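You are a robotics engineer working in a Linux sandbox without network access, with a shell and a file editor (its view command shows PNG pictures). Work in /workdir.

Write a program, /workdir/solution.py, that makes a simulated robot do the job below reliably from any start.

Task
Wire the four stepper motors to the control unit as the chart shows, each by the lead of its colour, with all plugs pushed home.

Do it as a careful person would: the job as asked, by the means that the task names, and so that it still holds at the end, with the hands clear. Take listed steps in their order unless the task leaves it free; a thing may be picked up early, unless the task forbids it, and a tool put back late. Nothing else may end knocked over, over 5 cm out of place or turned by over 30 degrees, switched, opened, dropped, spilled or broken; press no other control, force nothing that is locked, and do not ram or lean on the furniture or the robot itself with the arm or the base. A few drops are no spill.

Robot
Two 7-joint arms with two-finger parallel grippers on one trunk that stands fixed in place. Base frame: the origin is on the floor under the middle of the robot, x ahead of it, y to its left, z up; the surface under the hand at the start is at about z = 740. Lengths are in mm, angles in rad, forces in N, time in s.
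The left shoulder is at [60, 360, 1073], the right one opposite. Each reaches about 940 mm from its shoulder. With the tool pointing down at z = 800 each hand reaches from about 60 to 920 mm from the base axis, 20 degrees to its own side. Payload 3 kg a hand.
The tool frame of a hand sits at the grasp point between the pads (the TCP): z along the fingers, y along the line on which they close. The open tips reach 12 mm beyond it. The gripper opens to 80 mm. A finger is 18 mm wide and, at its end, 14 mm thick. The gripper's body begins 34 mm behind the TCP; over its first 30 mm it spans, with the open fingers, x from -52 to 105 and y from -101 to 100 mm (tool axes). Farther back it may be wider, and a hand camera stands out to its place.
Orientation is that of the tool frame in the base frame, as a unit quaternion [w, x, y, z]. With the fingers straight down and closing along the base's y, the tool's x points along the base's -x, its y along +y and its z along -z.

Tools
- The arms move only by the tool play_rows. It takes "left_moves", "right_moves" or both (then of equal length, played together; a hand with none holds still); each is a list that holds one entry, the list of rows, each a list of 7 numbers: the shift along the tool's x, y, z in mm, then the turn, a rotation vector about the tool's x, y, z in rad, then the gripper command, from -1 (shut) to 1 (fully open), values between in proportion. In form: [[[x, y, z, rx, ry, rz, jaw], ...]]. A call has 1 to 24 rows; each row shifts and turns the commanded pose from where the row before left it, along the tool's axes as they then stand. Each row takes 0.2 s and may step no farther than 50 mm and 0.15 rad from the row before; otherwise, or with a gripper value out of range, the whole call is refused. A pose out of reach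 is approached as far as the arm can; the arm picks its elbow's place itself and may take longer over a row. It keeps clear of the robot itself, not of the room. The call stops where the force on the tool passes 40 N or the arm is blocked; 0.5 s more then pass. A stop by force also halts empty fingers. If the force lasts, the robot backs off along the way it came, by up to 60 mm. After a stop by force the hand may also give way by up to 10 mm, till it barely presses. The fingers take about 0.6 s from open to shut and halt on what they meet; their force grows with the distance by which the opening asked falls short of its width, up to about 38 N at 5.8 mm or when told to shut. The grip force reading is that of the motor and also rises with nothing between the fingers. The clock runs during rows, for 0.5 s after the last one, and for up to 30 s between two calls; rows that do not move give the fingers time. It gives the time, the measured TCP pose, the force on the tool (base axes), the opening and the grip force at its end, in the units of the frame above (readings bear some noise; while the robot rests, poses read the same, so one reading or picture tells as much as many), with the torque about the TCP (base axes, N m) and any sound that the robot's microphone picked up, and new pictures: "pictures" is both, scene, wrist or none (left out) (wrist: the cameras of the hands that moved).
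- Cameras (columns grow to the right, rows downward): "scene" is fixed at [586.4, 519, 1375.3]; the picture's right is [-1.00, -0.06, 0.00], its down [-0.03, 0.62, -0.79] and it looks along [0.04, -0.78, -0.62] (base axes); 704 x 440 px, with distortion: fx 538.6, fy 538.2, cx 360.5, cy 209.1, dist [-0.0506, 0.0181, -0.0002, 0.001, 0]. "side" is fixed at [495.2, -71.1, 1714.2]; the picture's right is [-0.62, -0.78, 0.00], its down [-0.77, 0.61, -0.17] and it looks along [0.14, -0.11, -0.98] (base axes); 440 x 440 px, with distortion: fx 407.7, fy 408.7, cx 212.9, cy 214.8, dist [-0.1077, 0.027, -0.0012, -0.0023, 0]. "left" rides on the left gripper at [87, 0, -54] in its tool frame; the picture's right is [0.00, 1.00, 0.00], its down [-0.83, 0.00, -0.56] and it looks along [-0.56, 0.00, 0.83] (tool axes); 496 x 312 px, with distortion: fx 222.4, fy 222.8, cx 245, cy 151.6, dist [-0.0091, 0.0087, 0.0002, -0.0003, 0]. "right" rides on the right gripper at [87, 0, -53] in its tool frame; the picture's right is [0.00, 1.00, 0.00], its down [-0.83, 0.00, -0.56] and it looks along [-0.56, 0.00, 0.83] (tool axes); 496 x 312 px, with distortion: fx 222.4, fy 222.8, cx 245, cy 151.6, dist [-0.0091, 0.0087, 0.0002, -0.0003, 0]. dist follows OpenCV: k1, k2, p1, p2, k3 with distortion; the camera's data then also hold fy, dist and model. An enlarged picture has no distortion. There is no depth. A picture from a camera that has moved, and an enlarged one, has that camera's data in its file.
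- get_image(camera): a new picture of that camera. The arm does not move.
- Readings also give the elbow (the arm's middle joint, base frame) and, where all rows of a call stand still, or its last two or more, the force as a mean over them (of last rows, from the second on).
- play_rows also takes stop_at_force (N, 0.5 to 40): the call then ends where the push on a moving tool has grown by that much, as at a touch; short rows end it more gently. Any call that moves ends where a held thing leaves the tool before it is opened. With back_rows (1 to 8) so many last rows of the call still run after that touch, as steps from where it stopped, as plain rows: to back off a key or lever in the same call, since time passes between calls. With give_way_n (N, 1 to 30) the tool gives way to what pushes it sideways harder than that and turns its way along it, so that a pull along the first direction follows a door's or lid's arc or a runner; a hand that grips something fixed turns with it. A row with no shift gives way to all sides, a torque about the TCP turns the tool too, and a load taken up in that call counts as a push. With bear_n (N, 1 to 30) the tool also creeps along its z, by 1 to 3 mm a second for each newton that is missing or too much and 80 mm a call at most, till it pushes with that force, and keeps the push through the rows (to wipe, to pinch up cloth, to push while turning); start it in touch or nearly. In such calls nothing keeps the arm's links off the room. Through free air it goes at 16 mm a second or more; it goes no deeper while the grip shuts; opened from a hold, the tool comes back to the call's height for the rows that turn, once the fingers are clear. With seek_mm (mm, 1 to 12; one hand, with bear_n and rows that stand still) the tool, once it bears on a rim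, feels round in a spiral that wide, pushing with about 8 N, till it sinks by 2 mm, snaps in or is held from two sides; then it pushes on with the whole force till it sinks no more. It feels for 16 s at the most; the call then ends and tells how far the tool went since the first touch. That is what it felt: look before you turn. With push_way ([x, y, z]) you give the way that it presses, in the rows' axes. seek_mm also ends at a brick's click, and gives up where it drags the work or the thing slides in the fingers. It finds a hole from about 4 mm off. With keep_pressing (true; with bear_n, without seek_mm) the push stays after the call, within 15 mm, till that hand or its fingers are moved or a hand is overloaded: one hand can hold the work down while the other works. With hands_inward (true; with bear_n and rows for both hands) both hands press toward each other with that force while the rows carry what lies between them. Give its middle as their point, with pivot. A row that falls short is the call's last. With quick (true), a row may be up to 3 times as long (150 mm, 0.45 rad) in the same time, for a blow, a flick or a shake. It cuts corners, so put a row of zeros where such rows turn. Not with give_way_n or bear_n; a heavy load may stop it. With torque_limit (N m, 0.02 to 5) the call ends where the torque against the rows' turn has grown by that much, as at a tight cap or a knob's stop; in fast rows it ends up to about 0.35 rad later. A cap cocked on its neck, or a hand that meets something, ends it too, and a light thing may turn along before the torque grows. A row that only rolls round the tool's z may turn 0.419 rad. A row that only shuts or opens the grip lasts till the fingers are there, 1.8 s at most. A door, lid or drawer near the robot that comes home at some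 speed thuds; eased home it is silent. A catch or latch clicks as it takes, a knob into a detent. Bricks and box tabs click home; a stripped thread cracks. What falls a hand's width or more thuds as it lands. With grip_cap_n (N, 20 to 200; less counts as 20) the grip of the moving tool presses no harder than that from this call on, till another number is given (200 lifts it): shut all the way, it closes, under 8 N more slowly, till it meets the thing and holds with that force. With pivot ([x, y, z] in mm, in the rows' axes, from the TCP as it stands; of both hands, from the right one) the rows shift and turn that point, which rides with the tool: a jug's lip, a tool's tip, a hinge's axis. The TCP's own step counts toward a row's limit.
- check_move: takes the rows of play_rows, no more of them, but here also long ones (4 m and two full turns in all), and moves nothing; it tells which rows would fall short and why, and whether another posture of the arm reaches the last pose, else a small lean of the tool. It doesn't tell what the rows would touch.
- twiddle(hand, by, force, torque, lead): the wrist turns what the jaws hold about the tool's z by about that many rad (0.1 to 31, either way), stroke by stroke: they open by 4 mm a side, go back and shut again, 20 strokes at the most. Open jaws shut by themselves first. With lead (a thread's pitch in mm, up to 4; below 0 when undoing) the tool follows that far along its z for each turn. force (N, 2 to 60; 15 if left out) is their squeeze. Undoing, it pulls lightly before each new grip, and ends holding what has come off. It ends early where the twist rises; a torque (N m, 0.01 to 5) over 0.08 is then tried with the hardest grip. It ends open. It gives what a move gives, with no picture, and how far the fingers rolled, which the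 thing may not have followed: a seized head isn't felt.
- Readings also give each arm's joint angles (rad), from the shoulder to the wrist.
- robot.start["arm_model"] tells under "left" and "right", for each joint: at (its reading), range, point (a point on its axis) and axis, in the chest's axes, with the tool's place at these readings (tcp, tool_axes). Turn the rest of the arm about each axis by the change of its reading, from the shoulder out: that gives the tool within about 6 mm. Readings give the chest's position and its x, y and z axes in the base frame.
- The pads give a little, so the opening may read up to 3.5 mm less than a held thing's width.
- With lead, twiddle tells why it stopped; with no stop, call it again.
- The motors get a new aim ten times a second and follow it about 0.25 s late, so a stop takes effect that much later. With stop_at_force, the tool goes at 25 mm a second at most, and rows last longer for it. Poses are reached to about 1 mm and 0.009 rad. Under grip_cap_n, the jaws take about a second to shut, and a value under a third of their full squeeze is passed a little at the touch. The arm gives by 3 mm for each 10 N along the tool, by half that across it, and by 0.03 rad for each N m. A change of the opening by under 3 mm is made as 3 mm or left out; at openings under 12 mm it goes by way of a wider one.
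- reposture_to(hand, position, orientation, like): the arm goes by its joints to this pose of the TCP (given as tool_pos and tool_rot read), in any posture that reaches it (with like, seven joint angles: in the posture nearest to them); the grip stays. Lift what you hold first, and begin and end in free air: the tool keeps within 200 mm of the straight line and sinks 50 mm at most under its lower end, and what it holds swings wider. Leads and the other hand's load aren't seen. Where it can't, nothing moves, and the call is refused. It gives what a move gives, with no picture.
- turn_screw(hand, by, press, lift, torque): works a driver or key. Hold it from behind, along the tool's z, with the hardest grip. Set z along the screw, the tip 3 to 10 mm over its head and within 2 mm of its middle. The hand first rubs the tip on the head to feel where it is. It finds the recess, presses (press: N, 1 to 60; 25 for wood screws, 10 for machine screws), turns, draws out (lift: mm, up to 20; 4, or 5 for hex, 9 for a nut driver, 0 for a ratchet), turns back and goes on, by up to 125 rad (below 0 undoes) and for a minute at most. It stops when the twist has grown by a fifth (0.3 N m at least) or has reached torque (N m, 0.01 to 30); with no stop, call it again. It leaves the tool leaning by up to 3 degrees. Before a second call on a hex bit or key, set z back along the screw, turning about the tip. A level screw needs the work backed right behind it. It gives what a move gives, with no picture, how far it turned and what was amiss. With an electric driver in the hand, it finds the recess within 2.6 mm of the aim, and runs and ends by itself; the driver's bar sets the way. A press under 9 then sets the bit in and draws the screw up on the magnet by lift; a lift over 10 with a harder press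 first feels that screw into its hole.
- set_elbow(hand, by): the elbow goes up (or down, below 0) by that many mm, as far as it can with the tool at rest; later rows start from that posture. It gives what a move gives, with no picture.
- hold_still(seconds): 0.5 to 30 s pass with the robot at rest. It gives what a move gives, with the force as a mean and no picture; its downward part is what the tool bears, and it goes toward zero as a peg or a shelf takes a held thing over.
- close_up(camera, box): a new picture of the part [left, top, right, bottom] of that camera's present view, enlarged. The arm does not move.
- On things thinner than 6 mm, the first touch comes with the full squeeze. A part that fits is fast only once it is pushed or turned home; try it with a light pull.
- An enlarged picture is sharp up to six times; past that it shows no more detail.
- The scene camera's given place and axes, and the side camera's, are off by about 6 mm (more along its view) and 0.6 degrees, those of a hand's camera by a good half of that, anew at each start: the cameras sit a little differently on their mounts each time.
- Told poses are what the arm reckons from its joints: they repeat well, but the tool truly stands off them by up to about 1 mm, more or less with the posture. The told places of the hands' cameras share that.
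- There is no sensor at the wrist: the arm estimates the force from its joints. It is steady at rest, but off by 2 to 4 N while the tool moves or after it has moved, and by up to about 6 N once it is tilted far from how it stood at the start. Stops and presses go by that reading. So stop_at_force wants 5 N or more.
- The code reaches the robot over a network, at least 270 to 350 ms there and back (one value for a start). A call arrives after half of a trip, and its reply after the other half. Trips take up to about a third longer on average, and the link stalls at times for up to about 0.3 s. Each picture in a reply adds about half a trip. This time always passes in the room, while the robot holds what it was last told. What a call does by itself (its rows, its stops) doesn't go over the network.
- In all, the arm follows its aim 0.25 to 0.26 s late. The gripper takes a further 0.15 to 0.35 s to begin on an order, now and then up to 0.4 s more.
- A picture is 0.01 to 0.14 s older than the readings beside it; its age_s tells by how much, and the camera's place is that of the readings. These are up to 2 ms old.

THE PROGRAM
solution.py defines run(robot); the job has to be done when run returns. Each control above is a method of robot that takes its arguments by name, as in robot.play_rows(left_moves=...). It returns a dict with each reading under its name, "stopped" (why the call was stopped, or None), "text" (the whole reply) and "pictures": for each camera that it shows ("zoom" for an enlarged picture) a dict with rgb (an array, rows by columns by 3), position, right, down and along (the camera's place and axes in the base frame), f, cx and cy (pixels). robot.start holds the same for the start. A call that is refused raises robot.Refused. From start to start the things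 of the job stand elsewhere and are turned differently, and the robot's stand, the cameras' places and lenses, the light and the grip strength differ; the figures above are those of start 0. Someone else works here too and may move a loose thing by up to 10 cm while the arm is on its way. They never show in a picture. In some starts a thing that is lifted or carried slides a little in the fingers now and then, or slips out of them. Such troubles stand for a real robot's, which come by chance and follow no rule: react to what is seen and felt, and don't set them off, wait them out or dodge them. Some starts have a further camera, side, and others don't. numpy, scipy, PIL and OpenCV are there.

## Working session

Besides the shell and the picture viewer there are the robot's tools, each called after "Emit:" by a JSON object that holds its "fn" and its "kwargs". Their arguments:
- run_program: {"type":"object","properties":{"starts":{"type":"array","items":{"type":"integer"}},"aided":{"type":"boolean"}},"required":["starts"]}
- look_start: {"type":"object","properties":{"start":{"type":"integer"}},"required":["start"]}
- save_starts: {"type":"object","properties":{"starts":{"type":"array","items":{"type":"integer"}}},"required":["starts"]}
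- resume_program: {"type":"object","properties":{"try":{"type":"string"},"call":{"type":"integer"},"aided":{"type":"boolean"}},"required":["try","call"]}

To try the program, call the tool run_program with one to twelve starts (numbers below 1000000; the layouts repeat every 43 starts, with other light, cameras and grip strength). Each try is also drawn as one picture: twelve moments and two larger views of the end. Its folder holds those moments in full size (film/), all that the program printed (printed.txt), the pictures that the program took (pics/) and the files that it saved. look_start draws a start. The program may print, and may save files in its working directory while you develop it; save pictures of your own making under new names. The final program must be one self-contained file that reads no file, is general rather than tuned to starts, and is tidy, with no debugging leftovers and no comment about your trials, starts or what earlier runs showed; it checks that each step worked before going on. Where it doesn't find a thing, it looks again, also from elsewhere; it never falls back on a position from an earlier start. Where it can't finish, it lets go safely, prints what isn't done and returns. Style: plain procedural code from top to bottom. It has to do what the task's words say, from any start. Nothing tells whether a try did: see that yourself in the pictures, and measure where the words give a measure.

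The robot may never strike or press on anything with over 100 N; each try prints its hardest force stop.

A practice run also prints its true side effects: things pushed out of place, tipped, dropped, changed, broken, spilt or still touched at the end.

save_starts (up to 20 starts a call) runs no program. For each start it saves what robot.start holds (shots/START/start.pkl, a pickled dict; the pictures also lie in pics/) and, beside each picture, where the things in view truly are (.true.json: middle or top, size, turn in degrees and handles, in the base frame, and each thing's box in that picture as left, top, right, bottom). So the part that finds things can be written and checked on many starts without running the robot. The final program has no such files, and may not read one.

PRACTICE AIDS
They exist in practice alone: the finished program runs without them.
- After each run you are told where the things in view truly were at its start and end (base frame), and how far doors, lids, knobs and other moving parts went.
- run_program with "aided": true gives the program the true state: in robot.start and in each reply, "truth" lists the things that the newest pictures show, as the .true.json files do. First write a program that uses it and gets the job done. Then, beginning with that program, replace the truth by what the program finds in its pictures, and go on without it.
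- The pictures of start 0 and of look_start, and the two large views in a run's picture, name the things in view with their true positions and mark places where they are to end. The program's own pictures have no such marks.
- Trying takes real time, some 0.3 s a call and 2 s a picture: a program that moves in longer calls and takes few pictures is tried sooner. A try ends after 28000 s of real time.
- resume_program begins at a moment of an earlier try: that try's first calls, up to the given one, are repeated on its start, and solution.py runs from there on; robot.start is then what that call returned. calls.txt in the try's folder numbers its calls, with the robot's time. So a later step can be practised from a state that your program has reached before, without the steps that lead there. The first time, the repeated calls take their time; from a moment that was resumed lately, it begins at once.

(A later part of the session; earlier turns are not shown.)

Emit:
{"fn": "run_program", "kwargs": {"starts": [238,239,240,242,243,244,245,246,247,248,249,250]}}

```text
start 238: the program ran to its end; ended at 717 s after 368 calls; force stops 0; side effects: none; picture: runs/046_start238/film.png
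truly, at the start (base frame, mm): red lead middle [654.0, 169.0, 742.0]; red plug middle [594.0, 68.0, 746.0], turned 160.0 degrees; red plug middle [637.0, 53.0, 746.0], turned 160.0 degrees; green lead middle [707.0, -261.0, 742.0]; green plug middle [710.0, -143.0, 746.0], turned -12.0 degrees; green plug middle [755.0, -153.0, 746.0], turned -12.0 degrees; blue lead middle [734.0, 193.0, 742.0]; blue plug middle [712.0, 77.0, 746.0], turned -180.0 degrees; blue plug middle [757.0, 78.0, 746.0], turned -180.0 degrees; yellow lead middle [674.0, -182.0, 744.0]; yellow plug middle [630.0, -75.0, 746.0], turned 17.0 degrees; yellow plug middle [674.0, -62.0, 746.0], turned 17.0 degrees; levelling nut middle [641.0, 298.0, 747.0], turned 0.0 degrees; levelling nut middle [641.0, 373.0, 747.0], turned 0.0 degrees; levelling nut middle [713.0, 310.0, 747.0], turned 0.0 degrees; levelling nut middle [713.0, 385.0, 747.0], turned 0.0 degrees
truly, at the end (base frame, mm): red lead middle [660.0, 84.0, 759.0]; red plug middle [772.0, 36.0, 780.0], turned -90.0 degrees; red plug middle [772.0, 120.0, 780.0], turned -90.0 degrees; green lead middle [674.0, -128.0, 764.0]; green plug middle [772.0, -8.0, 780.0], turned -89.0 degrees; green plug middle [772.0, -250.0, 780.0], turned -91.0 degrees; blue lead middle [675.0, 68.0, 763.0]; blue plug middle [772.0, -52.0, 780.0], turned -90.0 degrees; blue plug middle [772.0, 190.0, 780.0], turned -89.0 degrees; yellow lead middle [659.0, -137.0, 760.0]; yellow plug middle [772.0, -96.0, 780.0], turned -90.0 degrees; yellow plug middle [772.0, -180.0, 780.0], turned -89.0 degrees; levelling nut middle [641.0, 373.0, 747.0], turned 0.0 degrees; levelling nut middle [641.0, 298.0, 747.0], turned 0.0 degrees; levelling nut middle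 [713.0, 385.0, 747.0], turned 0.0 degrees; levelling nut middle [713.0, 310.0, 747.0], turned 0.0 degrees
All four motors are wired, with all plugs pushed home.

start 239: the program ran to its end; ended at 713 s after 376 calls; force stops 0; side effects: none; picture: runs/046_start239/film.png
truly, at the start (base frame, mm): red lead middle [647.0, 112.0, 745.0]; red plug middle [588.0, 13.0, 746.0], turned 162.0 degrees; red plug middle [630.0, -8.0, 746.0], turned 165.0 degrees; green lead middle [750.0, -268.0, 742.0]; green plug middle [711.0, -157.0, 746.0], turned 8.0 degrees; green plug middle [756.0, -150.0, 746.0], turned 8.0 degrees; blue lead middle [683.0, 120.0, 742.0]; blue plug middle [690.0, 3.0, 746.0], turned -167.0 degrees; blue plug middle [730.0, 11.0, 746.0], turned -167.0 degrees; yellow lead middle [624.0, -273.0, 742.0]; yellow plug middle [593.0, -159.0, 746.0], turned 4.0 degrees; yellow plug middle [639.0, -156.0, 746.0], turned 4.0 degrees; levelling nut middle [641.0, 298.0, 747.0], turned 0.0 degrees; levelling nut middle [641.0, 373.0, 747.0], turned 0.0 degrees; levelling nut middle [713.0, 310.0, 747.0], turned 0.0 degrees
truly, at the end (base frame, mm): red lead middle [659.0, 82.0, 759.0]; red plug middle [772.0, 35.0, 780.0], turned -87.0 degrees; red plug middle [772.0, 120.0, 780.0], turned -91.0 degrees; green lead middle [674.0, -129.0, 766.0]; green plug middle [772.0, -9.0, 780.0], turned -88.0 degrees; green plug middle [772.0, -250.0, 780.0], turned -91.0 degrees; blue lead middle [674.0, 69.0, 764.0]; blue plug middle [772.0, -52.0, 780.0], turned -91.0 degrees; blue plug middle [772.0, 190.0, 780.0], turned -89.0 degrees; yellow lead middle [661.0, -153.0, 762.0]; yellow plug middle [772.0, -96.0, 780.0],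 turned -91.0 degrees; yellow plug middle [772.0, -180.0, 780.0], turned -91.0 degrees; levelling nut middle [641.0, 373.0, 747.0], turned 0.0 degrees; levelling nut middle [641.0, 298.0, 747.0], turned 0.0 degrees; levelling nut middle [713.0, 385.0, 747.0], turned 0.0 degrees; levelling nut middle [713.0, 310.0, 747.0], turned 0.0 degrees
All four motors are wired, with all plugs pushed home.

start 240: the program ran to its end; ended at 771 s after 409 calls; force stops 0; side effects: none; picture: runs/046_start240/film.png
truly, at the start (base frame, mm): red lead middle [563.0, 155.0, 742.0]; red plug middle [595.0, 42.0, 746.0], turned -153.0 degrees; red plug middle [636.0, 62.0, 746.0], turned -153.0 degrees; green lead middle [723.0, -220.0, 742.0]; green plug middle [705.0, -103.0, 746.0], turned -2.0 degrees; green plug middle [751.0, -105.0, 746.0], turned -2.0 degrees; blue lead middle [682.0, 86.0, 742.0]; blue plug middle [674.0, -31.0, 746.0], turned -173.0 degrees; blue plug middle [720.0, -26.0, 746.0], turned -173.0 degrees; yellow lead middle [627.0, -315.0, 742.0]; yellow plug middle [614.0, -198.0, 746.0], turned -5.0 degrees; yellow plug middle [660.0, -202.0, 746.0], turned -5.0 degrees; levelling nut middle [641.0, 248.0, 747.0], turned 0.0 degrees; levelling nut middle [713.0, 260.0, 747.0], turned 0.0 degrees; levelling nut middle [641.0, 323.0, 747.0], turned 0.0 degrees; linear bearing middle [789.0, 265.0, 751.0], turned -90.0 degrees
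truly, at the end (base frame, mm): red lead middle [659.0, 33.0, 759.0]; red plug middle [772.0, -14.0, 780.0], turned -89.0 degrees; red plug middle [772.0, 70.0, 780.0], turned -90.0 degrees; green lead middle [675.0, -179.0, 761.0]; green plug middle [772.0, -58.0, 780.0], turned -89.0 degrees; green plug middle [772.0, -300.0, 780.0], turned -90.0 degrees; blue lead middle [675.0, 19.0, 763.0]; blue plug middle [772.0, -102.0, 780.0], turned -91.0 degrees; blue plug middle [772.0, 140.0, 780.0], turned -90.0 degrees; yellow lead middle [659.0, -195.0, 759.0]; yellow plug middle [772.0, -146.0, 780.0], turned -90.0 degrees; yellow plug middle [772.0, -230.0, 780.0], turned -89.0 degrees; levelling nut middle [641.0, 323.0, 747.0], turned 0.0 degrees; levelling nut middle [641.0, 248.0, 747.0], turned 0.0 degrees; levelling nut middle [713.0, 335.0, 747.0], turned 0.0 degrees; levelling nut middle [713.0, 260.0, 747.0], turned 0.0 degrees
All four motors are wired, with all plugs pushed home.

start 242: the program ran to its end; ended at 715 s after 379 calls; force stops 0; side effects: none; picture: runs/046_start242/film.png
truly, at the start (base frame, mm): red lead middle [605.0, 220.0, 742.0]; red plug middle [618.0, 103.0, 746.0], turned -162.0 degrees; red plug middle [662.0, 117.0, 746.0], turned -163.0 degrees; green lead middle [743.0, -218.0, 742.0]; green plug middle [697.0, -109.0, 746.0], turned 12.0 degrees; green plug middle [742.0, -100.0, 746.0], turned 12.0 degrees; blue lead middle [669.0, 122.0, 743.0]; blue plug middle [683.0, 5.0, 746.0], turned -161.0 degrees; blue plug middle [727.0, 20.0, 746.0], turned -161.0 degrees; yellow lead middle [563.0, -158.0, 742.0]; yellow plug middle [586.0, -42.0, 746.0], turned -22.0 degrees; yellow plug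 middle [629.0, -59.0, 746.0], turned -23.0 degrees; levelling nut middle [641.0, 298.0, 747.0], turned 0.0 degrees; levelling nut middle [641.0, 373.0, 747.0], turned 0.0 degrees; levelling nut middle [713.0, 310.0, 747.0], turned 0.0 degrees; levelling nut middle [713.0, 385.0, 747.0], turned 0.0 degrees
truly, at the end (base frame, mm): red lead middle [659.0, 84.0, 759.0]; red plug middle [772.0, 36.0, 780.0], turned -90.0 degrees; red plug middle [772.0, 120.0, 780.0], turned -90.0 degrees; green lead middle [674.0, -128.0, 763.0]; green plug middle [772.0, -8.0, 780.0], turned -88.0 degrees; green plug middle [772.0, -250.0, 780.0], turned -90.0 degrees; blue lead middle [674.0, 68.0, 764.0]; blue plug middle [772.0, -52.0, 780.0], turned -91.0 degrees; blue plug middle [772.0, 190.0, 780.0], turned -89.0 degrees; yellow lead middle [659.0, -143.0, 760.0]; yellow plug middle [772.0, -96.0, 780.0], turned -91.0 degrees; yellow plug middle [772.0, -180.0, 780.0], turned -89.0 degrees; levelling nut middle [641.0, 373.0, 747.0], turned 0.0 degrees; levelling nut middle [641.0, 298.0, 747.0], turned 0.0 degrees; levelling nut middle [713.0, 385.0, 747.0], turned 0.0 degrees; levelling nut middle [713.0, 310.0, 747.0], turned 0.0 degrees
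All four motors are wired, with all plugs pushed home.

start 243: the program ran to its end; ended at 749 s after 391 calls; force stops 1, the hardest at 40 N; side effects: none; picture: runs/046_start243/film.png
truly, at the start (base frame, mm): red lead middle [568.0, 101.0, 742.0]; red plug middle [590.0, -15.0, 746.0], turned -158.0 degrees; red plug middle [633.0, 3.0, 746.0], turned -158.0 degrees; green lead middle [686.0, -168.0, 744.0]; green plug middle [692.0, -53.0, 746.0], turned -13.0 degrees; green plug middle [734.0, -58.0, 746.0], turned -15.0 degrees; blue lead middle [732.0, 143.0, 742.0]; blue plug middle [695.0, 31.0, 746.0], turned 173.0 degrees; blue plug middle [740.0, 25.0, 746.0], turned 173.0 degrees; yellow lead middle [616.0, -214.0, 743.0]; yellow plug middle [576.0, -101.0, 746.0], turned 10.0 degrees; yellow plug middle [616.0, -99.0, 747.0], turned 10.0 degrees; levelling nut middle [641.0, 298.0, 747.0], turned 0.0 degrees; levelling nut middle [713.0, 310.0, 747.0], turned 0.0 degrees; levelling nut middle [641.0, 373.0, 747.0], turned 0.0 degrees; levelling nut middle [713.0, 385.0, 747.0], turned 0.0 degrees
truly, at the end (base frame, mm): red lead middle [659.0, 83.0, 759.0]; red plug middle [772.0, 36.0, 780.0], turned -90.0 degrees; red plug middle [772.0, 120.0, 780.0], turned -90.0 degrees; green lead middle [675.0, -133.0, 760.0]; green plug middle [772.0, -8.0, 780.0], turned -89.0 degrees; green plug middle [772.0, -250.0, 780.0], turned -90.0 degrees; blue lead middle [674.0, 69.0, 765.0]; blue plug middle [772.0, -52.0, 780.0], turned -91.0 degrees; blue plug middle [772.0, 190.0, 780.0], turned -90.0 degrees; yellow lead middle [660.0, -146.0, 759.0]; yellow plug middle [772.0, -96.0, 780.0], turned -90.0 degrees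; yellow plug middle [772.0, -180.0, 780.0], turned -90.0 degrees; levelling nut middle [641.0, 373.0, 747.0], turned 0.0 degrees; levelling nut middle [641.0, 298.0, 747.0], turned 0.0 degrees; levelling nut middle [713.0, 385.0, 747.0], turned 0.0 degrees; levelling nut middle [713.0, 310.0, 747.0], turned 0.0 degrees
All four motors are wired, with all plugs pushed home.

start 244: the program ran to its end; ended at 829 s after 432 calls; force stops 0; side effects: none; picture: runs/046_start244/film.png
truly, at the start (base frame, mm): red lead middle [630.0, 212.0, 742.0]; red plug middle [614.0, 95.0, 746.0], turned -177.0 degrees; red plug middle [660.0, 98.0, 746.0], turned -177.0 degrees; green lead middle [697.0, -178.0, 744.0]; green plug middle [716.0, -56.0, 746.0], turned -17.0 degrees; green plug middle [753.0, -83.0, 746.0], turned -12.0 degrees; blue lead middle [752.0, 195.0, 742.0]; blue plug middle [704.0, 92.0, 746.0], turned 159.0 degrees; blue plug middle [747.0, 75.0, 746.0], turned 159.0 degrees; yellow lead middle [624.0, -225.0, 744.0]; yellow plug middle [591.0, -109.0, 746.0], turned 9.0 degrees; yellow plug middle [637.0, -110.0, 746.0], turned 6.0 degrees; levelling nut middle [642.0, 303.0, 747.0], turned 5.0 degrees; levelling nut middle [641.0, 373.0, 747.0], turned 0.0 degrees; levelling nut middle [713.0, 310.0, 747.0], turned 0.0 degrees; levelling nut middle [713.0, 385.0, 747.0], turned 0.0 degrees
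truly, at the end (base frame, mm): red lead middle [659.0, 84.0, 759.0]; red plug middle [772.0, 36.0, 780.0], turned -89.0 degrees; red plug middle [772.0, 120.0, 780.0], turned -90.0 degrees; green lead middle [678.0, -137.0, 760.0]; green plug middle [772.0, -8.0, 780.0], turned -89.0 degrees; green plug middle [772.0, -250.0, 780.0], turned -90.0 degrees; blue lead middle [674.0, 66.0, 765.0]; blue plug middle [772.0, -52.0, 780.0], turned -91.0 degrees; blue plug middle [772.0, 190.0, 780.0], turned -89.0 degrees; yellow lead middle [659.0, -141.0, 760.0]; yellow plug middle [772.0, -96.0, 780.0], turned -90.0 degrees; yellow plug middle [772.0, -180.0, 780.0], turned -89.0 degrees; levelling nut middle [641.0, 373.0, 747.0], turned 0.0 degrees; levelling nut middle [642.0, 304.0, 747.0], turned 4.0 degrees; levelling nut middle [713.0, 385.0, 747.0], turned 0.0 degrees; levelling nut middle [713.0, 310.0, 747.0], turned 0.0 degrees
All four motors are wired, with all plugs pushed home.

start 245: the program ran to its end; ended at 735 s after 386 calls; force stops 0; side effects: none; picture: runs/046_start245/film.png
truly, at the start (base frame, mm): red lead middle [604.0, 213.0, 742.0]; red plug middle [590.0, 95.0, 746.0], turned -175.0 degrees; red plug middle [636.0, 99.0, 746.0], turned -175.0 degrees; green lead middle [701.0, -164.0, 742.0]; green plug middle [693.0, -46.0, 746.0], turned -7.0 degrees; green plug middle [739.0, -52.0, 746.0], turned -7.0 degrees; blue lead middle [651.0, 160.0, 744.0]; blue plug middle [693.0, 48.0, 746.0], turned -143.0 degrees; blue plug middle [730.0, 76.0, 746.0], turned -143.0 degrees; yellow lead middle [564.0, -233.0, 742.0]; yellow plug middle [591.0, -118.0, 746.0], turned -25.0 degrees; yellow plug middle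 [633.0, -137.0, 746.0], turned -25.0 degrees; levelling nut middle [641.0, 298.0, 747.0], turned 0.0 degrees; levelling nut middle [713.0, 310.0, 747.0], turned 0.0 degrees; levelling nut middle [641.0, 373.0, 747.0], turned 0.0 degrees; linear bearing middle [789.0, 315.0, 751.0], turned -90.0 degrees
truly, at the end (base frame, mm): red lead middle [659.0, 77.0, 762.0]; red plug middle [772.0, 36.0, 780.0], turned -90.0 degrees; red plug middle [772.0, 120.0, 780.0], turned -90.0 degrees; green lead middle [675.0, -132.0, 761.0]; green plug middle [772.0, -8.0, 780.0], turned -89.0 degrees; green plug middle [772.0, -250.0, 780.0], turned -91.0 degrees; blue lead middle [676.0, 72.0, 761.0]; blue plug middle [772.0, -52.0, 780.0], turned -90.0 degrees; blue plug middle [772.0, 190.0, 780.0], turned -90.0 degrees; yellow lead middle [659.0, -144.0, 759.0]; yellow plug middle [772.0, -96.0, 780.0], turned -91.0 degrees; yellow plug middle [772.0, -180.0, 780.0], turned -90.0 degrees; levelling nut middle [641.0, 373.0, 747.0], turned 0.0 degrees; levelling nut middle [641.0, 298.0, 747.0], turned 0.0 degrees; levelling nut middle [713.0, 385.0, 747.0], turned 0.0 degrees; levelling nut middle [713.0, 310.0, 747.0], turned 0.0 degrees
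All four motors are wired, with all plugs pushed home.

start 246: the program ran to its end; ended at 869 s after 448 calls; force stops 0; side effects: none; picture: runs/046_start246/film.png
truly, at the start (base frame, mm): red lead middle [565.0, 129.0, 742.0]; red plug middle [597.0, 16.0, 746.0], turned -153.0 degrees; red plug middle [638.0, 36.0, 746.0], turned -153.0 degrees; green lead middle [673.0, -214.0, 743.0]; green plug middle [701.0, -100.0, 746.0], turned -22.0 degrees; green plug middle [744.0, -119.0, 746.0], turned -25.0 degrees; blue lead middle [695.0, 121.0, 742.0]; blue plug middle [680.0, 4.0, 746.0], turned -176.0 degrees; blue plug middle [726.0, 8.0, 746.0], turned -176.0 degrees; yellow lead middle [607.0, -197.0, 743.0]; yellow plug middle [585.0, -79.0, 746.0], turned 1.0 degrees; yellow plug middle [631.0, -84.0, 746.0], turned -1.0 degrees; levelling nut middle [641.0, 298.0, 747.0], turned 0.0 degrees; levelling nut middle [641.0, 373.0, 747.0], turned 0.0 degrees; levelling nut middle [713.0, 310.0, 747.0], turned 0.0 degrees; levelling nut middle [713.0, 385.0, 747.0], turned 0.0 degrees
truly, at the end (base frame, mm): red lead middle [659.0, 84.0, 759.0]; red plug middle [772.0, 36.0, 780.0], turned -90.0 degrees; red plug middle [772.0, 120.0, 780.0], turned -90.0 degrees; green lead middle [675.0, -131.0, 761.0]; green plug middle [772.0, -8.0, 780.0], turned -89.0 degrees; green plug middle [772.0, -250.0, 780.0], turned -90.0 degrees; blue lead middle [674.0, 69.0, 764.0]; blue plug middle [772.0, -52.0, 780.0], turned -91.0 degrees; blue plug middle [772.0, 190.0, 780.0], turned -89.0 degrees; yellow lead middle [661.0, -153.0, 760.0]; yellow plug middle [772.0, -96.0, 781.0], turned -90.0 degrees; yellow plug middle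 [772.0, -180.0, 780.0], turned -90.0 degrees; levelling nut middle [641.0, 373.0, 747.0], turned 0.0 degrees; levelling nut middle [641.0, 298.0, 747.0], turned 0.0 degrees; levelling nut middle [713.0, 385.0, 747.0], turned 0.0 degrees; levelling nut middle [713.0, 310.0, 747.0], turned 0.0 degrees
All four motors are wired, with all plugs pushed home.

start 247: the program ran to its end; ended at 795 s after 416 calls; force stops 0; side effects: none; picture: runs/046_start247/film.png
truly, at the start (base frame, mm): red lead middle [626.0, 135.0, 742.0]; red plug middle [581.0, 25.0, 746.0], turned 169.0 degrees; red plug middle [627.0, 17.0, 746.0], turned 169.0 degrees; green lead middle [710.0, -308.0, 742.0]; green plug middle [697.0, -190.0, 746.0], turned -5.0 degrees; green plug middle [742.0, -194.0, 746.0], turned -5.0 degrees; blue lead middle [742.0, 127.0, 742.0]; blue plug middle [707.0, 16.0, 746.0], turned 170.0 degrees; blue plug middle [752.0, 8.0, 746.0], turned 170.0 degrees; yellow lead middle [590.0, -234.0, 742.0]; yellow plug middle [579.0, -116.0, 746.0], turned -6.0 degrees; yellow plug middle [624.0, -121.0, 746.0], turned -6.0 degrees; levelling nut middle [641.0, 248.0, 747.0], turned 0.0 degrees; levelling nut middle [713.0, 260.0, 747.0], turned 0.0 degrees; levelling nut middle [641.0, 323.0, 747.0], turned 0.0 degrees; levelling nut middle [713.0, 335.0, 747.0], turned 0.0 degrees
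truly, at the end (base frame, mm): red lead middle [659.0, 35.0, 759.0]; red plug middle [772.0, -14.0, 780.0], turned -90.0 degrees; red plug middle [772.0, 70.0, 780.0], turned -90.0 degrees; green lead middle [674.0, -178.0, 764.0]; green plug middle [772.0, -58.0, 780.0], turned -90.0 degrees; green plug middle [772.0, -300.0, 780.0], turned -91.0 degrees; blue lead middle [675.0, 17.0, 764.0]; blue plug middle [772.0, -102.0, 780.0], turned -91.0 degrees; blue plug middle [772.0, 140.0, 780.0], turned -89.0 degrees; yellow lead middle [659.0, -194.0, 759.0]; yellow plug middle [772.0, -146.0, 780.0], turned -90.0 degrees; yellow plug middle [772.0, -230.0, 780.0], turned -90.0 degrees; levelling nut middle [641.0, 323.0, 747.0], turned 0.0 degrees; levelling nut middle [641.0, 248.0, 747.0], turned 0.0 degrees; levelling nut middle [713.0, 335.0, 747.0], turned 0.0 degrees; levelling nut middle [713.0, 260.0, 747.0], turned 0.0 degrees
All four motors are wired, with all plugs pushed home.

start 248: the program ran to its end; ended at 842 s after 421 calls; force stops 0; side effects: none; picture: runs/046_start248/film.png
truly, at the start (base frame, mm): red lead middle [667.0, 186.0, 744.0]; red plug middle [601.0, 84.0, 746.0], turned 153.0 degrees; red plug middle [634.0, 80.0, 747.0], turned 151.0 degrees; green lead middle [706.0, -225.0, 742.0]; green plug middle [690.0, -108.0, 746.0], turned -3.0 degrees; green plug middle [736.0, -111.0, 746.0], turned -4.0 degrees; blue lead middle [697.0, 142.0, 742.0]; blue plug middle [690.0, 24.0, 746.0], turned -174.0 degrees; blue plug middle [735.0, 30.0, 746.0], turned -173.0 degrees; yellow lead middle [634.0, -252.0, 742.0]; yellow plug middle [603.0, -138.0, 746.0], turned 4.0 degrees; yellow plug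 middle [649.0, -135.0, 746.0], turned 4.0 degrees; levelling nut middle [641.0, 298.0, 747.0], turned 0.0 degrees; levelling nut middle [713.0, 310.0, 747.0], turned 0.0 degrees; levelling nut middle [641.0, 373.0, 747.0], turned 0.0 degrees; levelling nut middle [713.0, 385.0, 747.0], turned 0.0 degrees
truly, at the end (base frame, mm): red lead middle [660.0, 85.0, 759.0]; red plug middle [772.0, 36.0, 780.0], turned -90.0 degrees; red plug middle [772.0, 120.0, 780.0], turned -90.0 degrees; green lead middle [674.0, -128.0, 764.0]; green plug middle [772.0, -8.0, 780.0], turned -89.0 degrees; green plug middle [772.0, -250.0, 780.0], turned -91.0 degrees; blue lead middle [675.0, 68.0, 763.0]; blue plug middle [772.0, -52.0, 780.0], turned -90.0 degrees; blue plug middle [772.0, 190.0, 780.0], turned -90.0 degrees; yellow lead middle [659.0, -145.0, 759.0]; yellow plug middle [772.0, -96.0, 780.0], turned -90.0 degrees; yellow plug middle [772.0, -180.0, 780.0], turned -89.0 degrees; levelling nut middle [641.0, 373.0, 747.0], turned 0.0 degrees; levelling nut middle [641.0, 298.0, 747.0], turned 0.0 degrees; levelling nut middle [713.0, 385.0, 747.0], turned 0.0 degrees; levelling nut middle [713.0, 310.0, 747.0], turned 0.0 degrees
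All four motors are wired, with all plugs pushed home.

start 249: the program ran to its end; ended at 767 s after 408 calls; force stops 1, the hardest at 43 N; side effects: none; picture: runs/046_start249/film.png
truly, at the start (base frame, mm): red lead middle [670.0, 197.0, 742.0]; red plug middle [622.0, 90.0, 746.0], turned 167.0 degrees; red plug middle [667.0, 80.0, 746.0], turned 167.0 degrees; green lead middle [726.0, -167.0, 742.0]; green plug middle [702.0, -52.0, 746.0], turned 0.0 degrees; green plug middle [748.0, -51.0, 746.0], turned 0.0 degrees; blue lead middle [740.0, 134.0, 742.0]; blue plug middle [710.0, 20.0, 746.0], turned 176.0 degrees; blue plug middle [756.0, 17.0, 746.0], turned 176.0 degrees; yellow lead middle [643.0, -221.0, 742.0]; yellow plug middle [581.0, -120.0, 746.0], turned 21.0 degrees; yellow plug middle [624.0, -104.0, 746.0], turned 21.0 degrees; levelling nut middle [641.0, 298.0, 747.0], turned 0.0 degrees; levelling nut middle [713.0, 310.0, 747.0], turned 0.0 degrees; levelling nut middle [641.0, 373.0, 747.0], turned 0.0 degrees
truly, at the end (base frame, mm): red lead middle [659.0, 84.0, 759.0]; red plug middle [772.0, 36.0, 780.0], turned -90.0 degrees; red plug middle [772.0, 120.0, 780.0], turned -90.0 degrees; green lead middle [675.0, -128.0, 761.0]; green plug middle [772.0, -8.0, 780.0], turned -90.0 degrees; green plug middle [772.0, -250.0, 780.0], turned -90.0 degrees; blue lead middle [674.0, 69.0, 765.0]; blue plug middle [772.0, -52.0, 780.0], turned -91.0 degrees; blue plug middle [772.0, 190.0, 780.0], turned -90.0 degrees; yellow lead middle [659.0, -144.0, 759.0]; yellow plug middle [772.0, -96.0, 780.0], turned -90.0 degrees; yellow plug middle [772.0, -180.0, 780.0], turned -90.0 degrees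; levelling nut middle [641.0, 373.0, 747.0], turned 0.0 degrees; levelling nut middle [641.0, 298.0, 747.0], turned 0.0 degrees; levelling nut middle [713.0, 385.0, 747.0], turned 0.0 degrees; levelling nut middle [713.0, 310.0, 747.0], turned 0.0 degrees
All four motors are wired, with all plugs pushed home.

start 250: the program ran to its end; ended at 707 s after 365 calls; force stops 0; side effects: none; picture: runs/046_start250/film.png
truly, at the start (base frame, mm): red lead middle [632.0, 167.0, 743.0]; red plug middle [613.0, 53.0, 746.0], turned -178.0 degrees; red plug middle [664.0, 55.0, 746.0], turned -174.0 degrees; green lead middle [709.0, -318.0, 743.0]; green plug middle [700.0, -203.0, 747.0], turned -7.0 degrees; green plug middle [742.0, -203.0, 746.0], turned -5.0 degrees; blue lead middle [663.0, 76.0, 742.0]; blue plug middle [682.0, -40.0, 746.0], turned -159.0 degrees; blue plug middle [725.0, -24.0, 746.0], turned -160.0 degrees; yellow lead middle [697.0, -228.0, 742.0]; yellow plug middle [672.0, -116.0, 746.0], turned -3.0 degrees; yellow plug middle [719.0, -109.0, 746.0], turned 2.0 degrees; levelling nut middle [641.0, 248.0, 747.0], turned 0.0 degrees; levelling nut middle [713.0, 260.0, 747.0], turned 0.0 degrees; levelling nut middle [641.0, 323.0, 747.0], turned 0.0 degrees; levelling nut middle [713.0, 335.0, 747.0], turned 0.0 degrees
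truly, at the end (base frame, mm): red lead middle [661.0, 31.0, 759.0]; red plug middle [772.0, -14.0, 780.0], turned -90.0 degrees; red plug middle [772.0, 70.0, 780.0], turned -90.0 degrees; green lead middle [674.0, -179.0, 762.0]; green plug middle [772.0, -58.0, 780.0], turned -89.0 degrees; green plug middle [772.0, -300.0, 780.0], turned -91.0 degrees; blue lead middle [675.0, 19.0, 761.0]; blue plug middle [772.0, -102.0, 780.0], turned -91.0 degrees; blue plug middle [772.0, 140.0, 780.0], turned -90.0 degrees; yellow lead middle [659.0, -194.0, 760.0]; yellow plug middle [772.0, -146.0, 780.0], turned -90.0 degrees; yellow plug middle [772.0, -230.0, 780.0], turned -90.0 degrees; levelling nut middle [641.0, 323.0, 747.0], turned 0.0 degrees; levelling nut middle [641.0, 248.0, 747.0], turned -1.0 degrees; levelling nut middle [713.0, 335.0, 747.0], turned 0.0 degrees; levelling nut middle [713.0, 260.0, 747.0], turned 0.0 degrees
All four motors are wired, with all plugs pushed home.
```

```bash
cd /workdir && rm -rf src_v9 && cp -r src src_v9 && python3 lg.py 046 238 239 240 242 243 244 245 246 247 248 249 250 | grep -n "####\||" | cut -c1-420
```

```text
1:#### 238
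2:0 Xl; 1 Er; 2 plug green M2 right 28.4 | grasp 8.4 (-76 -114 18|79 -5 -12) | shut 14.8 43.2 seated 0.5
3:3 Yr; 4 plug blue M3 left 24.8 | grasp 10.7 (-79 113 19|-71 -24 9) seated 0.1
4:5 Zl; 6 drag yellow M4 right 90.9 (6, 300, 25, -35, '(-101 -71 6|53 0 0)')
5:7 drag red M1 right 90.9 (5, 239, 50, 0, '(-182 7 6|-76 0 0)')
6:8 M1l; 9 M4r; #### 239
7:0 plug red X left 10.1 | push 4.0 True False [-0.3 -0.1 -0.3] [-14.6 -0.8 3.1] | push 7.0 True True [1.8 0. 0. ] [-20.9 1.4 4. ] seated 1.9
8:1 plug blue M3 left 22.0 | grasp 8.5 (-96 41 17|-80 -24 9) seated 0.3
9:2 plug blue Z left 3.8 | enter [-12.4 0.1 -0.5] False -7.9 [-0.8 -0.4 -0.9] seated 1.3
10:3 Er; 4 plug green M2 right 25.5 | grasp 9.5 (-74 -129 17|112 -5 -12) | shut 14.7 47.6 seated 0.9
11:5 Yr; 6 drag red M1 right 91.2 (6, 59, 50, 35, '(-110 85 6|-59 0 0)')
12:7 plug red M1 left 90.9 | push 4.0 True False [-1.3 -1.4 0.1] [-20.4 3.2 3. ] | push 7.0 True True [ 0.1 -1.4 0.2] [-27.1 5. 5. ] seated 0.1
13:8 drag yellow M4 right 91.3 (5, 119, 50, 0, '(-177 -10 6|77 0 0)')
14:9 M4r; #### 240
15:0 Er; 1 plug red X left 14.8 | shut 14.8 51.7 seated 1.2
16:2 plug blue Z left 20.9 | no grip
17:3 plug green M2 right 25.0 | grasp 11.0 (-82 -25 18|67 -5 -12) seated 0.1
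18:4 drag green Y right 2.7 (5, 210, 50, -35, '(-40 -59 6|-10 0 0)')
19:5 Yr; 6 plug blue M3 left 20.3 | enter [-11.6 -0. 0.2] False -8.3 [-1.8 -1.1 -3.7] seated 0.3
20:7 drag blue Z right 1.6 (4, 119, 50, 0, '(-42 89 6|-5 0 0)')
21:8 Zl; 9 drag red M1 right 90.9 (5, 239, 50, 0, '(-180 11 6|-75 0 0)')
22:10 plug red M1 left 90.7 | shut 14.8 52.3 | enter [-12.8 -0.3 -0.2] False -9.2 [ 0. -2.6 -1.4] seek seated 0.0
23:11 plug yellow M4 right 97.0 | down [ 0.1 -0.7 3.6] | shut 14.8 51.8 seated 0.5
24:#### 242
25:0 Er; 1 plug blue Z left 18.9 | grasp 8.8 (-60 53 16|-51 -24 4) seated 0.0
26:2 Xl; 3 M3l; 4 plug green M2 right 24.0 | grasp 10.7 (-89 -82 17|102 -0 -12) | push 4.0 True False [-5.2 0.2 0.4] [-9.6 -0.8 3.9] | push 7.0 True False [-5. 0.1 0.4] [-10. 0.2 4.5] | push 10.0 True False [-5. 0.1 0.4] [-10.3 0.1 4.7] seated -0.1
27:5 drag green Y right 2.5 (4, 210, 85, -35, '(-103 -142 6|-48 0 0)')
28:6 Yr; 7 plug yellow M4 right 90.5 | enter [-11.7 0.6 -0.7] False -9.6 [1.6 1.9 2.4] seek seated -0.2
29:8 drag red M1 right 90.9 (4, 0, 25, 35, '(-106 79 7|-51 0 0)')
30:9 M1l; #### 243
31:0 Xl; 1 plug green M2 right 21.2 | shut 14.8 44.4 seated 0.3
32:2 drag green Y right 5.9 (9, 210, 85, -35, '(-5 -72 6|2 0 0)')
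33:3 plug green Y right 2.2 | enter [-12.5 0.1 0.1] False -7.9 [-5. 2. 1.2] seated 1.0
34:4 Er; 5 plug blue M3 left 27.4 | grasp 9.1 (-91 63 20|-99 -11 12) seated 0.1
35:6 drag blue Z left 2.8 (4, 150, 85, 35, '(-99 137 6|47 0 0)')
36:7 Zl; 8 M4r; 9 drag red M1 right 91.0 (5, 29, 25, 35, '(-101 72 6|-52 0 0)')
37:10 plug red M1 left 91.9 | STOP 662.5 (left hand): the force on the tool passed its limit at 40 N (the readings are from after the stop); seated -0.0
38:#### 244
39:0 Xl; 1 plug green M2 right 24.1 | grasp 11.1 (-70 -26 19|62 -5 -12) seated 0.3
40:2 drag green Y right 3.0 (5, 239, 130, 0, '(-57 -159 6|4 0 0)')
41:3 Yr; 4 Er; 5 plug blue M3 left 23.6 | no grip
42:6 drag blue M3 left 32.6 (12, 239, 85, -35, '(-104 48 6|-80 0 0)')
43:7 plug blue M3 left 18.7 | enter [-12.3 -0.2 0.2] False -9.0 [-1.3 0.2 -0.6] seek seated 0.4
44:8 drag blue Z left 2.2 (4, 119, 85, 0, '(-53 79 6|-11 0 0)')
45:9 Zl; 10 M4r; 11 drag red M1 right 90.9 (5, 29, 25, 35, '(-105 69 6|-56 0 0)')
46:12 M1l; #### 245
47:0 Er; 1 Zl; 2 plug red X left 21.1 | grasp 12.4 (-150 131 12|-85 -11 -0) | down [ 0.6 -0. 2.8] seated 1.0
48:3 M2r; 4 plug green Y right 12.9 | no grip
49:5 drag green Y right 2.6 (4, 239, 85, 0, '(-50 -97 6|-3 0 0)')
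50:6 drag green Y right 1.3 (5, 180, 25, 35, '(-72 -102 7|4 0 0)')
51:7 Yr; 8 M3l; 9 M1l; 10 plug yellow M4 right 98.6 | grasp 9.5 (-174 -67 12|81 -11 0) | down [-0.2 -0.1 3.2] seated 0.3
52:#### 246
53:0 Xl; 1 plug blue M3 left 20.2 | STOP 117.5 (left hand): the held thing left the tool; | put down 0.0
54:2 drag blue M3 left 27.4 (3, 210, 25, 0, '(-119 9 6|-81 0 0)')
55:3 M3l; 4 Zl; 5 M2r; 6 drag green Y right 1.8 (4, 239, 130, -35, '(-53 -217 6|-10 0 0)')
56:7 Yr; 8 drag yellow E right 23.9 (11, 330, 85, -35, '(-122 -81 6|115 0 0)')
57:9 plug yellow E right 14.2 | enter [-11.9 -0.3 -0.7] False -8.5 [-0.2 -1.7 1.1] seated 1.1
58:10 drag red M1 right 91.2 (6, 59, 50, 35, '(-103 85 6|-56 0 0)')
59:11 plug red M1 left 90.9 | enter [-12.3 -0.2 -0.2] False -10.5 [-0.3 2.3 0.2] seek seated -1.2
60:12 plug yellow M4 right 95.9 | down [1. 0.1 3.2] | enter [-12.2 0.1 -0.6] False -9.3 [-0.5 -0.7 1.5] seek seated -0.3
61:#### 247
62:0 Er; 1 Xl; 2 M2r; 3 Yr; 4 plug blue M3 left 26.7 | no grip
63:5 drag blue M3 left 32.1 (11, 300, 85, -35, '(-117 36 7|-100 0 0)')
64:6 M3l; 7 drag blue Z right 3.2 (6, 119, 85, 35, '(-54 104 6|26 0 0)')
65:8 plug blue Z left 1.2 | enter [-12. 0.5 0. ] False -8.9 [ 2.1 -1.8 1.6] seek seated 0.5
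66:9 drag yellow M4 right 90.8 (5, 0, 25, -35, '(-98 -67 6|50 0 0)')
67:10 M1l; 11 M4r; #### 248
68:0 Er; 1 M2r; 2 plug green Y right 4.7 | STOP 195.7 (right hand): the held thing left the tool; | put down 0.0
69:3 Yr; 4 drag red X left 23.4 (2, 270, 25, 35, '(-154 71 6|-115 0 0)')
70:5 Xl; 6 M3l; 7 drag blue Z left 1.4 (4, 150, 50, 35, '(-89 124 6|43 0 0)')
71:8 Zl; 9 M1l; 10 drag yellow M4 right 90.9 (5, 330, 50, 0, '(-119 -78 6|77 0 0)')
72:11 M4r; #### 249
73:0 Xl; 1 Er; 2 plug green M2 right 36.9 | grasp 9.3 (-85 -22 19|91 -5 -12) | shut 15.5 37.8 | STOP 208.6 (right hand): the force on the tool passed its limit at 43 N (the readings are from after the stop); | push 4.0 False False [-7.1 1.3 0.6] [-5.3 -3.8 2.5] seated 0.6
74:3 drag green Y right 1.9 (4, 210, 85, -35, '(-84 -101 6|-37 0 0)')
75:4 Yr; 5 plug blue M3 left 27.3 | grasp 14.4 (-79 61 19|-75 -24 9) | down [0.8 0.1 2.3] | shut 14.7 38.3 seated -0.9
76:6 drag blue Z left 2.3 (5, 150, 50, 35, '(-44 98 6|-2 0 0)')
77:7 Zl; 8 M4r; 9 drag red M1 right 90.9 (5, 90, 25, 35, '(-105 82 6|-51 0 0)')
78:10 M1l; #### 250
79:0 plug red X left 18.8 | grasp 9.2 (-124 137 14|-84 -11 -0) | down [0.2 0.5 3.5] seated -0.1
80:1 Zl; 2 M3r; 3 M2r; 4 Yr; 5 drag yellow E right 31.1 (5, 239, 85, -35, '(-18 -98 6|11 0 0)')
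81:6 Er; 7 M1l; 8 drag yellow M4 right 92.8 (6, 210, 85, 35, '(-168 35 6|73 0 0)')
```

```bash
cd /workdir && sed -n '/^== 10 /,$p' runs/046_start243/log.txt | cut -c1-330 | head -24; echo; sed -n '/^== 2 /,/^== 3 /p' runs/046_start249/log.txt | grep -v "^   " | cut -c1-330; echo;  sed -n '/^== 4 /,/^== 5 /p' runs/046_start242/log.txt | grep -v "^   " | cut -c1-330; echo; sed -n '/^== 1 /,/^== 2 /p' runs/046_start246/log.txt | grep -v "^   " | cut -c1-330;  sed -n '/^== 2 /,/^== 3 /p' runs/046_start248/log.txt | grep -v "^   " | cut -c1-330; cat runs/046_start246/printed.txt
```

```text
== 10 t 639.8 X M2 Y E M3 Z M4
   grip red 66.0 (-100 73 8|-51 -3 -1) 90.0 1.9 91.9
DO plug red M1 left 91.9 
  see ['1.00 1.00', '0.50 0.56'] (-97 73 8|-50 0 0)
  grasp 1.5 (-107 84 15|-38 -11 0)
  down [0.5 0.1 0.6] [-0.4  1.  -0.1] 
  STOP 662.5 stopped in row 1 (left hand): the force on the tool passed its limit at 40 N (the readings are from after the stop); the commanded pose is now the measured one [('left', [0.354, 0.84, 0.103, 1.745, -0.093, 0.375, -0.157], [676.8, 54.5, 754.9])]
  shut 15.1 45.3
  held [-16.8   0.3  11.8] [-0.4 10.8  0.5] 0.82 1.0
  socket [0.1 0.5 1. ] 1.0
  held [-16.6   0.1  11.7] [-0.3 10.9  0.1] 0.81 1.0
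  enter [-13.    0.5   0. ] True -8.2 [-4.8 -0.3 -0.3]
  push 4.0 True True [ 0.7 -0.3 -0.1] [-16.2   2.3   4.9]
  seated [-0.   0.2 -0. ] (1 67 41|0 0 0) 1.0
  seated [ 0.1  0.1 -0. ] (2 -21 41|-1 -0 -0) 1.0
  recheck -22.0 0.1 0.1
  seated [0.1 0.  0.2] (1 67 41|0 0 0) 1.0
  recheck 66.0 -0.0 0.1
  seated [ 1.3 -0.1 -0.4] (1 150 41|-0 -0 0) 1.0
  recheck 150.0 1.2 1.3
  seated [ 0.7 -0.1 -0.3] (0 220 41|0 0 -0) 1.0
  recheck 220.0 1.0 0.7
  seated [1.1 0.3 0.6] (3 -219 41|-0 -0 -0) 1.0
  recheck -220.0 1.0 1.1

== 2 t 160.2 X E
DO plug green M2 right 36.9 
  see ['1.00 1.00', '0.63 0.12'] (-83 -7 6|90 -0 0)
  grasp 9.3 (-85 -22 19|91 -5 -12)
  down [-0.3  0.2  0.1] [0.8 0.1 0.5] 
  shut 15.5 37.8
  held [-12.5   0.6  13.6] [ 9.8  5.2 -0.2] 0.8 1.0
  socket [-0.5  0.7  0. ] 1.0
  held [-13.5   0.7  14.4] [ 8.3  4.7 -0.2] 0.87 1.0
  enter [-12.2  -0.2   0.2] True -7.7 [-2.7  0.   2.1]
  STOP 208.6 stopped in row 8 (right hand): the force on the tool passed its limit at 43 N (the readings are from after the stop); the commanded pose is now the measured one [('right', [0.672, 1.236, -0.354, 0.855, 0.201, 1.098, 0.461], [763.8, -5.8, 793.9])]
  push 4.0 False False [-7.1  1.3  0.6] [-5.3 -3.8  2.5]
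  socket [-0.4  0.8  0. ] 1.0
  held [-13.2   0.3  15.1] [ 4.5  7.1 -1.1] 0.91 1.0
  socket [-0.5  1.2 -0.1] 1.0
  held [-12.8   0.2  14.8] [ 4.2  7.4 -1.1] 0.78 1.0
  enter [-12.5   0.3  -0.4] True -7.9 [-4.5 -0.7  1.6]
  push 4.0 True True [ 0.1  0.5 -0. ] [-17.   -5.5   4.4]
  seated [ 0.6  0.1 -0.2] (1 23 40|-0 0 -0) 1.0
== 3 t 245.9 X E M2

== 4 t 290.2 E Z X M3
DO plug green M2 right 24.0 
  see ['1.00 1.00', '0.67 0.12'] (-90 -68 4|102 -0 0)
  grasp 10.7 (-89 -82 17|102 -0 -12)
  down [-0.7 -0.5  0.4] [2.2 1.2 2.9] 
  shut 15.0 44.8
  held [-15.    0.5  13.3] [ 7.5 -0.3  0.1] 0.8 1.0
  socket [ 0.1  0.  -2.2] 1.0
  held [-15.2   0.5  13.5] [ 7.  -0.7  0.3] 0.91 1.0
  enter [-12.8   0.3   0.2] True -7.9 [-1.7  0.9  2.2]
  push 4.0 True False [-5.2  0.2  0.4] [-9.6 -0.8  3.9]
  push 7.0 True False [-5.   0.1  0.4] [-10.    0.2   4.5]
  push 10.0 True False [-5.   0.1  0.4] [-10.3   0.1   4.7]
  socket [-0.   0.  -2.2] 1.0
  held [-15.3   0.4  13.9] [ 5.4 -0.2  0.1] 0.93 1.0
  enter [-12.3  -0.3  -0.2] True -7.8 [-1.1  1.1  1.9]
  push 4.0 True True [ 0.2  0.2 -0.1] [-8.9 -1.   2.9]
  seated [-0.1  0.5 -0.1] (1 23 38|-1 -0 -1) 1.0
== 5 t 375.2 E Z X M3 M2

== 1 t 85.1 X
DO plug blue M3 left 20.2 
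  see ['1.00 1.00', '0.52 0.55'] (-103 21 5|-85 -1 0)
  grasp 4.1 (-105 36 14|-86 -12 4)
  down [-0.1  0.3  0.2] [-1.6  0.6  1.3] 
  shut 15.1 38.1
  STOP 117.5 stopped in row 6 (left hand): the held thing left the tool; the commanded pose is now the measured one [('left', [0.356, 0.801, 0.164, 1.646, 0.049, 0.541, -1.086], [681.3, 6.9, 807.1])]
  put down 0.0
== 2 t 135.1 X
== 2 t 170.6 E M2
DO plug green Y right 4.7 
  see ['1.00 1.00', '0.50 0.58'] (-8 -68 6|4 -0 -0)
  grasp 6.1 (-26 -69 16|6 -24 -4)
  down [-0.8  0.9  0.1] [ 1.5 -0.1  2.2] 
  shut 15.4 41.4
  STOP 195.7 stopped in row 5 (right hand): the held thing left the tool; the commanded pose is now the measured one [('right', [0.635, 0.883, -0.293, 1.662, 0.007, 0.244, 0.391], [756.2, -98.5, 797.8])]
  put down 0.0
== 3 t 213.9 E M2
All four motors are wired, with all plugs pushed home.
```

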